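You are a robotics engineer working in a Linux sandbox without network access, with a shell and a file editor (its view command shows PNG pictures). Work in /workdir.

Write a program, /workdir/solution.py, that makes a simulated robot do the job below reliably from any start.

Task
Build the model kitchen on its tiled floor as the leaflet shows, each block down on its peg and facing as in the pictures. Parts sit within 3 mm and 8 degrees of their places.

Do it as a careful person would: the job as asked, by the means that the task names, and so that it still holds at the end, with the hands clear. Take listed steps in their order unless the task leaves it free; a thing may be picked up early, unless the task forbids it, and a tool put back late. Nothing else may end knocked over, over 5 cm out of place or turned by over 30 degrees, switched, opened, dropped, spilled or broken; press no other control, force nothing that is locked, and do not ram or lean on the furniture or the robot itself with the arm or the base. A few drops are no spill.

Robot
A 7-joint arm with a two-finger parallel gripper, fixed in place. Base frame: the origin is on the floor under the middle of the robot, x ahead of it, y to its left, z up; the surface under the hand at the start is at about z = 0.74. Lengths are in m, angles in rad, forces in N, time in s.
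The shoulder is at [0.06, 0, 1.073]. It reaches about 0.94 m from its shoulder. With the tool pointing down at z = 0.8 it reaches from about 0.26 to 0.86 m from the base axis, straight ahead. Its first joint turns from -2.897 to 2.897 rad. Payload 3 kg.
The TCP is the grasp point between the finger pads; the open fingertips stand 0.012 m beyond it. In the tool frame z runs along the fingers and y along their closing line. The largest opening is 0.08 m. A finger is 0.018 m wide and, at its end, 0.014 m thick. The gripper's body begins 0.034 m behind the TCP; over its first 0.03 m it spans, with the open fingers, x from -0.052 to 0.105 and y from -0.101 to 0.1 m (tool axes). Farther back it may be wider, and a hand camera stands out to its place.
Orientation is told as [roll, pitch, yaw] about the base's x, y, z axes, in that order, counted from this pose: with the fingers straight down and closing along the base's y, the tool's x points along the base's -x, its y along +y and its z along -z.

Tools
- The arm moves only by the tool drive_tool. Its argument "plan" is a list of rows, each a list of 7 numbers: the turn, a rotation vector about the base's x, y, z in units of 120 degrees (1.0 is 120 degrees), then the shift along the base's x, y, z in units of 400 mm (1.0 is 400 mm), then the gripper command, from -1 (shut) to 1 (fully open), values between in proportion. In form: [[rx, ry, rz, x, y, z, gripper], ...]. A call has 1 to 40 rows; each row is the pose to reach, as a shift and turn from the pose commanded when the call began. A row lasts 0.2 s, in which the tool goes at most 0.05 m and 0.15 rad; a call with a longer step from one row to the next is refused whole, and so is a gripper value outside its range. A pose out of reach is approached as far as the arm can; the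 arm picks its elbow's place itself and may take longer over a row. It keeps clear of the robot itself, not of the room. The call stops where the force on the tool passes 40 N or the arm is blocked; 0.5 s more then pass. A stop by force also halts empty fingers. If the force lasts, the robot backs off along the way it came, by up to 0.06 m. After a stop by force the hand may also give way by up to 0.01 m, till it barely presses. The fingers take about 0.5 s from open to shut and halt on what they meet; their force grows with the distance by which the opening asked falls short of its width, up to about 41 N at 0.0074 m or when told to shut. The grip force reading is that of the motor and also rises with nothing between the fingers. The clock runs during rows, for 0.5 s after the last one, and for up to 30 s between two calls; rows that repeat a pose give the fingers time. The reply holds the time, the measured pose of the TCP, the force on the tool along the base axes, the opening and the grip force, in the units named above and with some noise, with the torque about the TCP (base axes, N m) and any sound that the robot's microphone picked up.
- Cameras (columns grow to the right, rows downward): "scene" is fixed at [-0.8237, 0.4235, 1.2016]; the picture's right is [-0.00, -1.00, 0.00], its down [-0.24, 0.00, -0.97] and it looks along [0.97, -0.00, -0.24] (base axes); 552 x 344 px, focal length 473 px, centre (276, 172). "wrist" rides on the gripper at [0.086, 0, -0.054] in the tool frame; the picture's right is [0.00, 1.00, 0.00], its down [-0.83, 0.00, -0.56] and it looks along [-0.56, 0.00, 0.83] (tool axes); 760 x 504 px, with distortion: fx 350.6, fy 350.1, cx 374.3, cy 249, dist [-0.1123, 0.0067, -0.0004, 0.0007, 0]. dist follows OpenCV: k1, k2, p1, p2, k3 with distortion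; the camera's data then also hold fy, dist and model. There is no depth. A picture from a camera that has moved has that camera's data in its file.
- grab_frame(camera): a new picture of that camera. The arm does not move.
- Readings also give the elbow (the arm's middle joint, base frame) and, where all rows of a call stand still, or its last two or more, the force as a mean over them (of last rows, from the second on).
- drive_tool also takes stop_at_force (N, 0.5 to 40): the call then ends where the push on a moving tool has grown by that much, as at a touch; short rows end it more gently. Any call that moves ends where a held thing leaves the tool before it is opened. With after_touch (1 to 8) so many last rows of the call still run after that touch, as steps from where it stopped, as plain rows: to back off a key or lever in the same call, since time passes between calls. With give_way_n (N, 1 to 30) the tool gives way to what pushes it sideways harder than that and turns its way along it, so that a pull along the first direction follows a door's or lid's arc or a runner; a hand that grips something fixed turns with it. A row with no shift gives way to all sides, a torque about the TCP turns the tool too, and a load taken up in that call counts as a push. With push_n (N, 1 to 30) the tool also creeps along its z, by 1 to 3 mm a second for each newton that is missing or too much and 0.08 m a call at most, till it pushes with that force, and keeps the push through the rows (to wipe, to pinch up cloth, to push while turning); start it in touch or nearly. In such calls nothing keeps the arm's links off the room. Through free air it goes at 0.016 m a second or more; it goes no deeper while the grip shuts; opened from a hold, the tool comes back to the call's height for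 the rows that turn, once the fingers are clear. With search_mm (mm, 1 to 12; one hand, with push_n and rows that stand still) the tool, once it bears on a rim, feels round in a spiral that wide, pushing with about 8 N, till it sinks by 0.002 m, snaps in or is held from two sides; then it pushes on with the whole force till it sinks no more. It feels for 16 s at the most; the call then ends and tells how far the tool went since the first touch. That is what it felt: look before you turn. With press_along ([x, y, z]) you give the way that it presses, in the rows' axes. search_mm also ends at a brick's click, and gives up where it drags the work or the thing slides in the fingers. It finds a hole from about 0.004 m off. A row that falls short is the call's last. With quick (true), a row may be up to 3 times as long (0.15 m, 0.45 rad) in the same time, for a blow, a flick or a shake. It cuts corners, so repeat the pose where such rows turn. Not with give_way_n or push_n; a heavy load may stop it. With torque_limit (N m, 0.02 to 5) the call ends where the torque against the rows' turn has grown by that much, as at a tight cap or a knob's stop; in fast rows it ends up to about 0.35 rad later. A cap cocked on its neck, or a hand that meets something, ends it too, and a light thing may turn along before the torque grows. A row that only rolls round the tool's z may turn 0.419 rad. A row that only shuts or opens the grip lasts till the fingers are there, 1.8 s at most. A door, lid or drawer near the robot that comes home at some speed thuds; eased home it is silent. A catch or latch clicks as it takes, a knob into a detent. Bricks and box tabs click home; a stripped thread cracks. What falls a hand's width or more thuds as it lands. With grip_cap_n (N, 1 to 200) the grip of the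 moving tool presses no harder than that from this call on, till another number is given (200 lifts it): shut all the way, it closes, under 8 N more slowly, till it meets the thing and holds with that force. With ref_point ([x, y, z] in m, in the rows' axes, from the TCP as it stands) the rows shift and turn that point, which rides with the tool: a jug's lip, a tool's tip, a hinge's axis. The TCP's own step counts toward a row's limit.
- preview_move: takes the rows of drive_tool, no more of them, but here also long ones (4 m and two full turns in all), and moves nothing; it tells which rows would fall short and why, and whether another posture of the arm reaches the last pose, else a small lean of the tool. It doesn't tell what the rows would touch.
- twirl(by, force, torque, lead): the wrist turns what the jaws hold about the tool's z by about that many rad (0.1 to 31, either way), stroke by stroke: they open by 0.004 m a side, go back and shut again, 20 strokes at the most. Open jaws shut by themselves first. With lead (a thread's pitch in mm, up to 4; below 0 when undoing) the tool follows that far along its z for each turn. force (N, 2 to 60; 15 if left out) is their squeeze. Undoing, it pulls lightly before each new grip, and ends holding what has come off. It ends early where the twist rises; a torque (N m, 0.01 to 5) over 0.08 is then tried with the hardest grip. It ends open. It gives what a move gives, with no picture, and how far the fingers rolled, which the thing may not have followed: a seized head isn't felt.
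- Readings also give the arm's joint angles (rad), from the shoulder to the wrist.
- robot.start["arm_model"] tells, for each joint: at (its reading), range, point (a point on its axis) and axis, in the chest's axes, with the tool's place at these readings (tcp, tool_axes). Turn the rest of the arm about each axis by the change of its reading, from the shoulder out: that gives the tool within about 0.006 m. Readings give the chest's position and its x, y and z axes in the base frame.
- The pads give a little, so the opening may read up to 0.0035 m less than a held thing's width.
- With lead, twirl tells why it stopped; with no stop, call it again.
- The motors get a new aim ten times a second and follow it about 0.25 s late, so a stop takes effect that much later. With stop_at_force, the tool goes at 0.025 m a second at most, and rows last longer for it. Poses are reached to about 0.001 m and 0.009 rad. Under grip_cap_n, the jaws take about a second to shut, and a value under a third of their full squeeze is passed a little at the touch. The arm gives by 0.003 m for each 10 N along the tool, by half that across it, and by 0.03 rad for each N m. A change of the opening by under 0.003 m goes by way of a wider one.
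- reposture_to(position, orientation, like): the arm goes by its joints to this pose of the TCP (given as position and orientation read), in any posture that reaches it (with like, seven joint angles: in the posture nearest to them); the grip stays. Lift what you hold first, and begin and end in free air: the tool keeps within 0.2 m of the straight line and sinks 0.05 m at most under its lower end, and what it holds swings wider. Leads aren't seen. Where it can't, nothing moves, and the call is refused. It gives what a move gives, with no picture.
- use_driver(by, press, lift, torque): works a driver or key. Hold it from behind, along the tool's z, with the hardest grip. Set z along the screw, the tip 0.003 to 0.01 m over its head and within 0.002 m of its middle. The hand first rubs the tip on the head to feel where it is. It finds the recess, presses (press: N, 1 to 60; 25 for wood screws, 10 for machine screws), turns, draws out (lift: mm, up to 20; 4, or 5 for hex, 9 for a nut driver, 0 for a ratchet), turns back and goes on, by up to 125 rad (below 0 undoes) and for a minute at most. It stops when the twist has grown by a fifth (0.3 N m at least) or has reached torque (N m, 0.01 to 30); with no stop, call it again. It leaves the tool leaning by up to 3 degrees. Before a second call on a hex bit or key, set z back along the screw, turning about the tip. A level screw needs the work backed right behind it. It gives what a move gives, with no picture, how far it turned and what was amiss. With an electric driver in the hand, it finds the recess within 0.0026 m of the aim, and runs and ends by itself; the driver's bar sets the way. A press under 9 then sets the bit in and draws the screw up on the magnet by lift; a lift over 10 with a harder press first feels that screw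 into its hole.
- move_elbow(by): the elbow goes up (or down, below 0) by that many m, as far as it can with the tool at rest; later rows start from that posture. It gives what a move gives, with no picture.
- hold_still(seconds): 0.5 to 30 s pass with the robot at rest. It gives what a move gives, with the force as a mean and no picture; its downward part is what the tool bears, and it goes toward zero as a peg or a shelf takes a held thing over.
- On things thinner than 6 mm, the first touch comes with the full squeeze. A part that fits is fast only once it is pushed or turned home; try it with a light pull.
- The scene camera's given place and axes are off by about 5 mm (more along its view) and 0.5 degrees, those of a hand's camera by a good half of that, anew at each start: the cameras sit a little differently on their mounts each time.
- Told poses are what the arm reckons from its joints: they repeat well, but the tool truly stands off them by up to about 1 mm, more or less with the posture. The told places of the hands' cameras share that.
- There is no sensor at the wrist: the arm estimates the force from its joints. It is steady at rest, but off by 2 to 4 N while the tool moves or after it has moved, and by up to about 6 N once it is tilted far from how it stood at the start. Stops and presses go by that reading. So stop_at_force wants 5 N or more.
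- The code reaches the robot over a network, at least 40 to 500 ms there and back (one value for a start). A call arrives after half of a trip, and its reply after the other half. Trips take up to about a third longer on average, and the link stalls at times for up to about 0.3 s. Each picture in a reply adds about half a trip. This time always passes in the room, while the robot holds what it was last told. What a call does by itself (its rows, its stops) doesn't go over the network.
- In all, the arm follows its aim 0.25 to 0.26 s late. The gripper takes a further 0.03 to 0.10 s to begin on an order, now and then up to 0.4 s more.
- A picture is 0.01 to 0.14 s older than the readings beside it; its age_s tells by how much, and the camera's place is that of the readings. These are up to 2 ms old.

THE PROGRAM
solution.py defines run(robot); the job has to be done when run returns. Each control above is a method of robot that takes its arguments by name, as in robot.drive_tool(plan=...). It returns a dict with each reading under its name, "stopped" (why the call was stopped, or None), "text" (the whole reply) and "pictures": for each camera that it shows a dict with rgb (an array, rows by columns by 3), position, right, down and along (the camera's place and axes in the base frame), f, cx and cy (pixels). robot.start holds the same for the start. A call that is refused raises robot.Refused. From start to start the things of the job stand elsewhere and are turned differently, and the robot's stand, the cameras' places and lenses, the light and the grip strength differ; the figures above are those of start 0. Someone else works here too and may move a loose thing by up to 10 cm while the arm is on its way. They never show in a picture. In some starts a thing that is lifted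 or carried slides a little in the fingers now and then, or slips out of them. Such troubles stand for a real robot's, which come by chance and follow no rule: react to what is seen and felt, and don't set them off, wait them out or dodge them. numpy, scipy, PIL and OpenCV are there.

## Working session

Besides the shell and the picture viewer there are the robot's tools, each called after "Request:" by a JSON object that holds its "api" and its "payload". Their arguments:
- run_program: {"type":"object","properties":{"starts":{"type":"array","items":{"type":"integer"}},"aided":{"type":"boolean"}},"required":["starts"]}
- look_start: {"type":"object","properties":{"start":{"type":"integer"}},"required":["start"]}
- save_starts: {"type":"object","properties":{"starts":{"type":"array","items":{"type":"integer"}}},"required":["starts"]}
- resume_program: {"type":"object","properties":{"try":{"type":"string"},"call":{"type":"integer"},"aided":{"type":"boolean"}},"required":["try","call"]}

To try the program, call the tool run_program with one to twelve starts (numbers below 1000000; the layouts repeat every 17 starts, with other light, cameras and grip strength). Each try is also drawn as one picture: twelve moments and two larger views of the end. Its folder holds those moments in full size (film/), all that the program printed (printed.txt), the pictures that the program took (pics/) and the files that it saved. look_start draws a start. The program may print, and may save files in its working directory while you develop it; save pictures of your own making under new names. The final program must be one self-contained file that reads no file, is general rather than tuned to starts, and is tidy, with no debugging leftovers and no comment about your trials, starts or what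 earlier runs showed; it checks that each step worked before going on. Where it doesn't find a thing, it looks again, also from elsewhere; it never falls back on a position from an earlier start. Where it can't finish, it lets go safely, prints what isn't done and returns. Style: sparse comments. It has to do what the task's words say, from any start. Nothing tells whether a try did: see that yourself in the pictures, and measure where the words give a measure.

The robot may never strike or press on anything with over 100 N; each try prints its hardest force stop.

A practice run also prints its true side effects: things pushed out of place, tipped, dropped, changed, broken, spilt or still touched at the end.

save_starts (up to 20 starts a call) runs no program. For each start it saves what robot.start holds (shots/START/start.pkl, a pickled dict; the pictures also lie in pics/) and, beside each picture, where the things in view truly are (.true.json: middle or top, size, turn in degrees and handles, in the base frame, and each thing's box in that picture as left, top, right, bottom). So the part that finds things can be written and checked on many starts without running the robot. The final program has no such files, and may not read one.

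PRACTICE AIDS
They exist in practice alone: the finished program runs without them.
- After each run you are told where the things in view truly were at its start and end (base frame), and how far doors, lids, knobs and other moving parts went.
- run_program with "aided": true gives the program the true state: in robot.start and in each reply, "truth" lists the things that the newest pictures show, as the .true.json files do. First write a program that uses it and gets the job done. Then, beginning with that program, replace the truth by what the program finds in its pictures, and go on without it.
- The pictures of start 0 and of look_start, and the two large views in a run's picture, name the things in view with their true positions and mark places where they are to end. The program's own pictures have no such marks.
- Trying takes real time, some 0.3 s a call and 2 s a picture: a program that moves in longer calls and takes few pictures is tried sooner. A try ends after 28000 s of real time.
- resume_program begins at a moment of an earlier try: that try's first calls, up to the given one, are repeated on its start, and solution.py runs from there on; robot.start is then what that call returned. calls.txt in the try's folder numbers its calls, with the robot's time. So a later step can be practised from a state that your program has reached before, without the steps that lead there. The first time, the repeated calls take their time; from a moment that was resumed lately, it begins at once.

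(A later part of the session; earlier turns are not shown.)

View /workdir/pics/a.png

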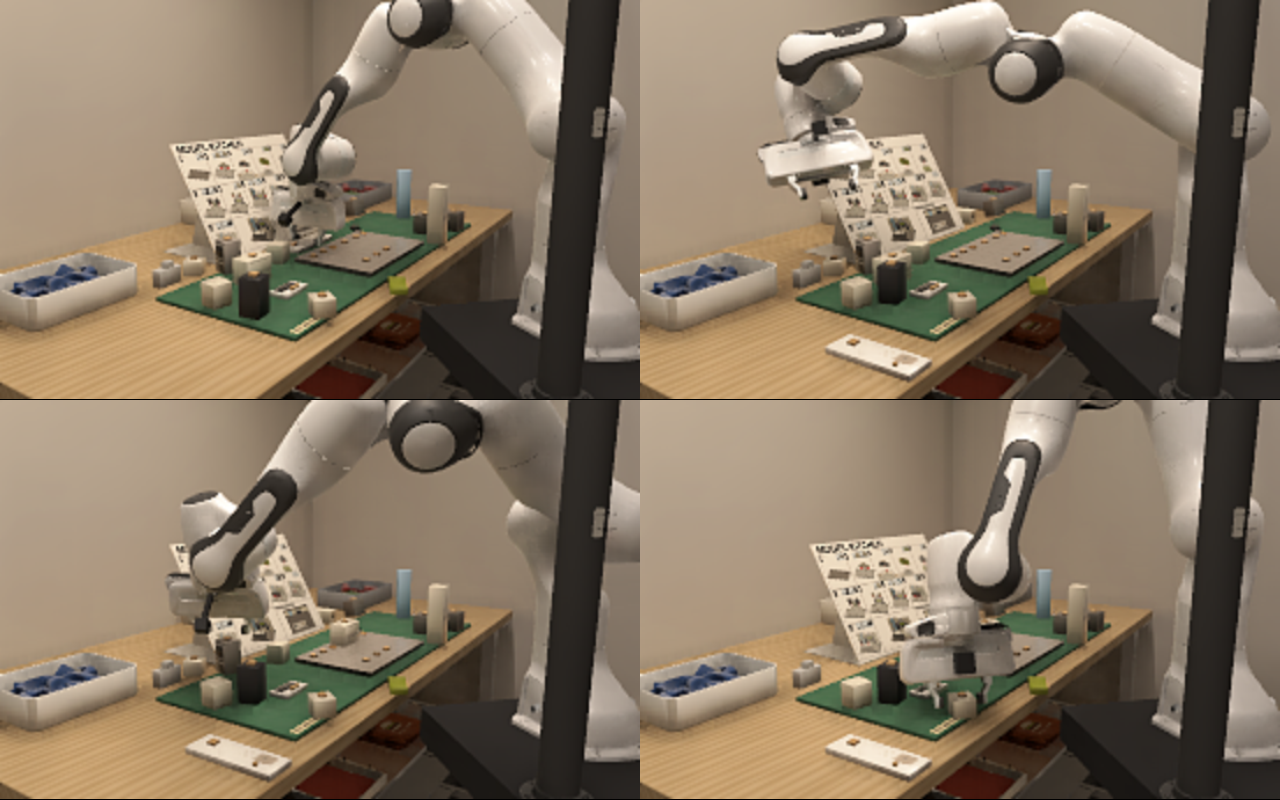

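```bash
cd /workdir; ls; wc -l src/*.py
```

```text
__pycache__
dev
pics
runs
shots
solution.py
src
start0
   172 src/00_head.py
    23 src/10_parts.py
   287 src/20_view.py
   116 src/25_bench.py
   151 src/28_kinds.py
   317 src/30_find.py
    78 src/35_chain.py
   171 src/40_arm.py
   295 src/45_plan.py
   255 src/50_scout.py
   246 src/60_job.py
  2111 total
```

```bash
cd /workdir; cat src/35_chain.py src/40_arm.py
```

```text
# ---------------------------------------------------------------- the arm

TOOL_DOWN = np.diag([-1.0, 1.0, -1.0])
WIDEST = 0.08
TIP = 0.0123
BODY = Boxes.spanning([(-23, 23, -101, 101, -62, -34), (-32, 32, -104, 104, -108, -62), (-52, -23, -17, 17, -81, -43),
                       (30, 75, -6, 6, -97, -68), (73, 110, -14, 14, -83, -46), (-45, 45, -86, 104, -146, -108),
                       (-48, 48, -48, 48, -290, -146)])


def fingers(opening, travel=0.0):
    w = opening / 2 / MM
    return Boxes.spanning([(-x, x, s * (w + a), s * (w + b + travel / MM), z0, z1) for s in (-1, 1) for x, a, b, z0, z1 in
                           ((9, 0, 14.5, -6, TIP / MM), (10, 4, 21, -14, -5), (11, 9, 27, -34, -14))])


def hand(opening):
    return BODY + fingers(opening)


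def reading_pose(reply):
    return pose(Rotation.from_euler("xyz", reply["orientation"]).as_matrix() @ TOOL_DOWN, reply["position"])


class Chain:
    """The arm's kinematics, for many poses at once."""

    def __init__(self, start):
        model, chest = start["arm_model"], pose(np.transpose(start["chest axes"]), start["chest position"])
        self.at, self.range = np.array(model["at"]), np.array(model["range"])
        self.range[3, 0] = 0.66
        self.points, self.axes = apply(chest, model["point"]), np.array(model["axis"]) @ chest[:3, :3].T
        self.tool = chest @ pose(np.transpose(model["tool_axes"]), model["tcp"])
        self.shoulder = self.points[1]

    def forward(self, q):
        R, p, points, axes = np.eye(3), np.zeros((len(q), 3)), [], []
        for point, axis, angle in zip(self.points, self.axes, (q - self.at).T):
            points.append(p + R @ point)
            axes.append(np.broadcast_to(R @ axis, p.shape))
            K = np.cross(np.eye(3), axis)
            R = R @ (np.eye(3) + np.sin(angle)[:, None, None] * K + (1 - np.cos(angle))[:, None, None] * (K @ K))
            p = points[-1] - R @ point
        return pose(R, p) @ self.tool, np.stack(points, 1), np.stack(axes, 1)

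    def bearing(self, T):
        offset = T[..., :3, 3] - self.shoulder
        return np.arctan2(offset[..., 1], offset[..., 0])

    def split(self, T):
        """An orientation as a turn about the vertical, within the wrist's range, and a lean after it."""
        z = T[..., :3, 2]
        lean = unit(np.cross(-UP, z)) * np.arccos(np.clip(-z[..., 2:], -1, 1))
        upright = turn(-lean) @ T[..., :3, :3] @ TOOL_DOWN
        middle = self.bearing(T) - self.range[6].mean()
        return middle + wrap(np.arctan2(upright[..., 1, 0], upright[..., 0, 0]) - middle), lean

    def solve(self, T):
        """For each pose: how far the joints stay from their ends (below 0: out of reach), and the arm's points."""
        q = np.tile([0.0, 0.55, 0.0, 1.7, 0.0, 0.9, 0.0], (len(T), 1))
        q[:, 0] = self.bearing(T)
        q[:, 6] = q[:, 0] - self.split(T)[0]
        ease = np.array([1.0, 1.0, 0.25, 1.0, 0.6, 1.0, 1.0])
        for i in range(16):
            now, points, axes = self.forward(q)
            error = np.hstack([T[:, :3, 3] - now[:, :3, 3], 0.3 * turn_vector(T[:, :3, :3] @ np.swapaxes(now[:, :3, :3], 1, 2))])
            J = np.concatenate([np.cross(axes, now[:, None, :3, 3] - points), 0.3 * axes], 2)
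            pull = -q * np.array([0, 0, 0.5, 0, 0.2, 0, 0]) * (i < 12)
            gram = np.swapaxes(J, 1, 2) @ (J * ease[:, None]) + np.eye(6) * (2e-3 if i < 4 else 5e-5)
            rest = error - (pull[:, None] @ J)[:, 0]
            q = q + np.clip(pull + ease * (J @ np.linalg.solve(gram, rest[..., None]))[..., 0], -0.4, 0.4)
            q[:, 3] = np.maximum(q[:, 3], 0.55)
        # Where the tool comes into line with the forearm the wrist turns over, unless it goes straight through.
        wrist = np.maximum(q[:, 5] * np.cos(q[:, 4]), np.where((np.abs(q[:, 4]) < 0.6) & (q[:, 5] > -0.3), 0.045, -1))
        slack = np.minimum(np.minimum(q - self.range[:, 0], self.range[:, 1] - q).min(1), wrist)
        return np.where(np.linalg.norm(error, axis=1) < 0.002, slack, -1.0), points


def between(A, B, step, angle):
    """Poses from A (left out) straight to B."""
    shift, w = B[:3, 3] - A[:3, 3], turn_vector(B[:3, :3] @ A[:3, :3].T)
    n = max(1, math.ceil(max(np.linalg.norm(shift) / step, np.linalg.norm(w) / angle)))
    f = np.arange(1, n + 1)[:, None] / n
    return pose(turn(f * w) @ A[:3, :3], A[:3, 3] + f * shift)


def upper_hull(values):
    x = np.arange(len(values))
    for i, j in itertools.combinations(x, 2):
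        values = np.where((x > i) & (x < j), np.maximum(values, np.interp(x, (i, j), values[[i, j]])), values)
    return values


class Arm:
    """Moves the tool in the frame in which the hand's camera is told, which differs a little from the readings'."""

    def __init__(self, robot):
        self.robot, self.chain = robot, Chain(robot.start)
        self.grip, self.load = WIDEST, Boxes()
        self.offset, self.mount, self.grey = np.zeros(3), np.eye(4), None
        self.read(robot.start)
        self.camera = inverse(self.T) @ View(robot.start["pictures"]["wrist"]).told

    def read(self, reply):
        self.T = shifted(reading_pose(reply), self.offset)
        self.width, self.stopped, self.joints = reply["width"], reply["stopped"], np.array(reply["joint angles"])

    def rows(self, poses):
        turns = turn_vector(poses[:, :3, :3] @ self.T[:3, :3].T) / math.radians(120)
        grip = np.full(len(poses), np.clip(2 * self.grip / WIDEST - 1, -1, 1))
        return np.column_stack([turns, (poses[:, :3, 3] - self.T[:3, 3]) / 0.4, grip]).tolist()

    def follow(self, path, step=0.04, **options):
        """Goes straight from pose to pose; False if the arm was stopped on the way or fell short."""
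        path = [self.T] + list(path)
        todo = np.concatenate([between(A, B, step, min(0.12, 4 * step)) for A, B in zip(path, path[1:])])
        while len(todo):
            turned = np.linalg.norm(turn_vector(todo[:40, :3, :3] @ self.T[:3, :3].T), axis=1) > 2.8
            n = int(np.argmax(turned)) if turned.any() else len(turned)
            self.read(self.robot.drive_tool(plan=self.rows(todo[:n]), **options))
            short = np.linalg.norm(self.T[:3, 3] - todo[n - 1, :3, 3]) > 0.008 or angle_between(self.T, todo[n - 1]) > 0.028
            if self.stopped or short:
                return False
            todo = todo[n:]
        return True

    def set_grip(self, opening, **options):
        self.grip = opening
        self.read(self.robot.drive_tool(plan=self.rows(self.T[None]), **options))

    def creep(self, target, step):
        """Goes slowly to a pose; False if something is in the way."""
        return any(self.follow([target], step, stop_at_force=8) or distance(self.T, target) < 0.0012 for _ in range(2))

    def touch(self, depth):
        """Goes down until the tool meets something; True if it did."""
        self.follow([shifted(self.T, -depth * UP)], 0.0015, stop_at_force=7)
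        return bool(self.stopped)

    def settle(self, target, point):
        """Corrects the tool's pose until a point that rides on it is where it should be."""
        for _ in range(3):
            error = apply(target, point) - apply(self.T, point)
            if np.linalg.norm(error[:2]) > 0.0004:
                self.follow([shifted(self.T, error)] * 2)

    def feel_for_hole(self):
        self.read(self.robot.drive_tool(plan=self.rows(np.array([self.T] * 3)), push_n=9, search_mm=4, press_along=[0, 0, -1]))

    def shape(self):
        return hand(self.width) + self.load

    def straighten(self):
        """Brings the arm back to the posture that the plans assume: the elbow up and the wrist not turned over."""
        points = self.chain.forward(self.joints[None])[1][0] - self.chain.shoulder
        if abs(unit(np.cross(points[5], UP)) @ points[3]) > 0.05:
            self.read(self.robot.move_elbow(by=0.3))
        if abs(self.joints[2]) > 1.2 or self.joints[3] < 0.5 or abs(self.joints[4]) > 1.9 or self.joints[5] < -0.35:
            self.follow([shifted(self.T, max(self.chain.shoulder[2] - 0.03 - self.T[2, 3], 0) * UP)])
            base, _, twist, *_, roll = self.joints
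            self.go_by_joints((base, 0.4, twist, 1.5, 0, 1.64 - 0.4 * math.cos(twist), roll))
            self.go_by_joints((np.clip(base + twist, -1.6, 1.6), 0.4, 0, 1.5, 0, 1.24, roll))

    def go_by_joints(self, goal):
        way = goal - self.joints
        hops = math.ceil(np.abs(way).max() / 0.9)
        for joints in self.joints + np.arange(1, hops + 1)[:, None] / hops * way:
            T = self.chain.forward(joints[None])[0][0]
            angles = Rotation.from_matrix(T[:3, :3] @ TOOL_DOWN).as_euler("xyz")
            with contextlib.suppress(self.robot.Refused):
                self.read(self.robot.reposture_to(position=T[:3, 3].tolist(), orientation=angles.tolist(), like=joints.tolist()))

    def travel(self, target, obstacles, opening):
        """Goes clear of the obstacles to a pose; False if there is no way or the arm did not get there."""
        self.straighten()
        shape = self.shape() if len(self.load) else hand(min(opening, self.width)) + fingers(max(opening, self.width))
        path = self.route(self.T, target, shape, obstacles)
        if path is None:
            return False
        self.grip = opening
        return self.follow(path[np.r_[0, :len(path) - 1, -2, -1, -1]])

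    def look(self):
        blind = fingers(self.width).moved(inverse(self.camera))
        view = View(self.robot.grab_frame(camera="wrist")["pictures"]["wrist"], self.mount, blind, self.grey)
        view.reading = shifted(self.T, -self.offset)
        return view

    def adopt(self, views, mount, grey):
        """Takes over a calibration, and finds the offset of the readings from the same views."""
        A = np.vstack([np.hstack([view.reading[:3, :3], np.eye(3)[:, :2]]) for view in views])
        x = np.linalg.lstsq(A, np.concatenate([view.told[:3, 3] - view.reading[:3, 3] for view in views]), rcond=None)[0]
        R = Rotation.from_matrix([view.reading[:3, :3].T @ view.told[:3, :3] for view in views]).mean().as_matrix()
        self.T = shifted(self.T, np.r_[x[3:], 0] - self.offset)
        self.camera, self.offset, self.mount, self.grey = pose(R, x[:3]), np.r_[x[3:], 0], mount, grey
        for view in views:
            view.grey = grey

    def aimed(self, eyes, targets, bearings):
        """Tool poses that put the camera at the eyes, with the targets in the middle of its picture."""
        along = unit(targets - eyes)
        right = np.stack([-np.sin(bearings), np.cos(bearings), 0 * bearings], -1)
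        right = unit(right - along * (along * right).sum(-1, keepdims=True))
        return pose(np.stack([right, np.cross(along, right), along], -1), eyes) @ inverse(self.camera)

    def room(self, poses, obstacles):
        """For each pose: the joints' slack, and how far the wrist and forearm stay from the obstacles."""
        slack, points = self.chain.solve(poses)
        if not len(obstacles):
            return slack, np.ones(len(poses))
        spots = np.stack([points[:, 5] + f * (points[:, 3] - points[:, 5]) for f in (0, 0.25, 0.5)], 1)
        beyond = np.maximum(np.abs(obstacles.local(spots.reshape(-1, 3))) - obstacles.halves[:, None], 0)
        return slack, np.linalg.norm(beyond, axis=2).min(0).reshape(-1, 3).min(1) - 0.08

    def arc(self, A, B):
        """Poses from A to B, turning the way that the wrist allows."""
        (yaw0, lean0), (yaw1, lean1) = self.chain.split(A), self.chain.split(B)
        turning = abs(yaw1 - yaw0) + np.linalg.norm(lean1 - lean0)
        f = np.linspace(0, 1, 2 + int(max(np.linalg.norm(B[:3, 3] - A[:3, 3]) / 0.03, turning / 0.115)))[:, None]
        line = pose(p=A[:3, 3] + f * (B[:3, 3] - A[:3, 3]))
        bearings = self.chain.bearing(line)
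        yaws = bearings + np.linspace(yaw0 - bearings[0], yaw1 - bearings[-1], len(f))
        return line @ pose(turn(lean0 + f * (lean1 - lean0)) @ turn_z(yaws) @ TOOL_DOWN)

    def route(self, A, B, shape, obstacles, margin=0.014):
        """The lowest clear way from A to B for a shape that rides on the tool, or None."""
        line = self.arc(A, B)
        lifts = np.r_[0:0.06:0.01, 0.06:0.4:0.02]
        lifted = shifted(line[:, None], lifts[:, None] * UP)
        gaps = shape.clearance(lifted.reshape(-1, 4, 4), obstacles, margin).reshape(len(line), -1)
        near_end = np.linalg.norm(line[:, None, :3, 3] - line[[0, -1], :3, 3], axis=2) / 0.05
        near_end = near_end + np.linalg.norm(line[:, None, :2, 0] - line[[0, -1], :2, 0], axis=2) / 0.5
        wanted = np.minimum(margin, (gaps[[0, -1], 0] + near_end * margin).min(1))
        blocked = gaps < wanted[:, None] - 0.002
        heights = np.where(blocked, lifts + np.gradient(lifts), 0).max(1)
        heights = upper_hull(line[:, 2, 3] + ndimage.maximum_filter1d(heights, 3)) - line[:, 2, 3]
        for end in (0, -1):
            if gaps[end, lifts <= heights[end]].min() < min(gaps[end, 0], 0.003) - 0.002:
                return None
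        inward = unit((self.chain.shoulder - line[:, :3, 3]) * (1, 1, 0)) * np.sin(np.linspace(0, math.pi, len(line)))[:, None]
        for rise, pull in ((0, 0), (0.05, 0), (0.1, 0), (0.05, 0.06), (0.1, -0.06), (0.12, 0.12), (0.2, 0), (0.2, -0.12)):
            path = shifted(line, (heights + rise)[:, None] * UP + pull * inward)
            slack, gap = self.room(path, obstacles)
            clear = not pull or (shape.clearance(path, obstacles, margin) >= wanted - 0.002).all()
            if clear and slack.min() >= min(0.05, *slack[[0, -1]]) - 0.004 > -0.03 and gap.min() > min(0, *gap[[0, -1]]) - 0.005:
                return np.concatenate([path, B[None]])
        return None
```

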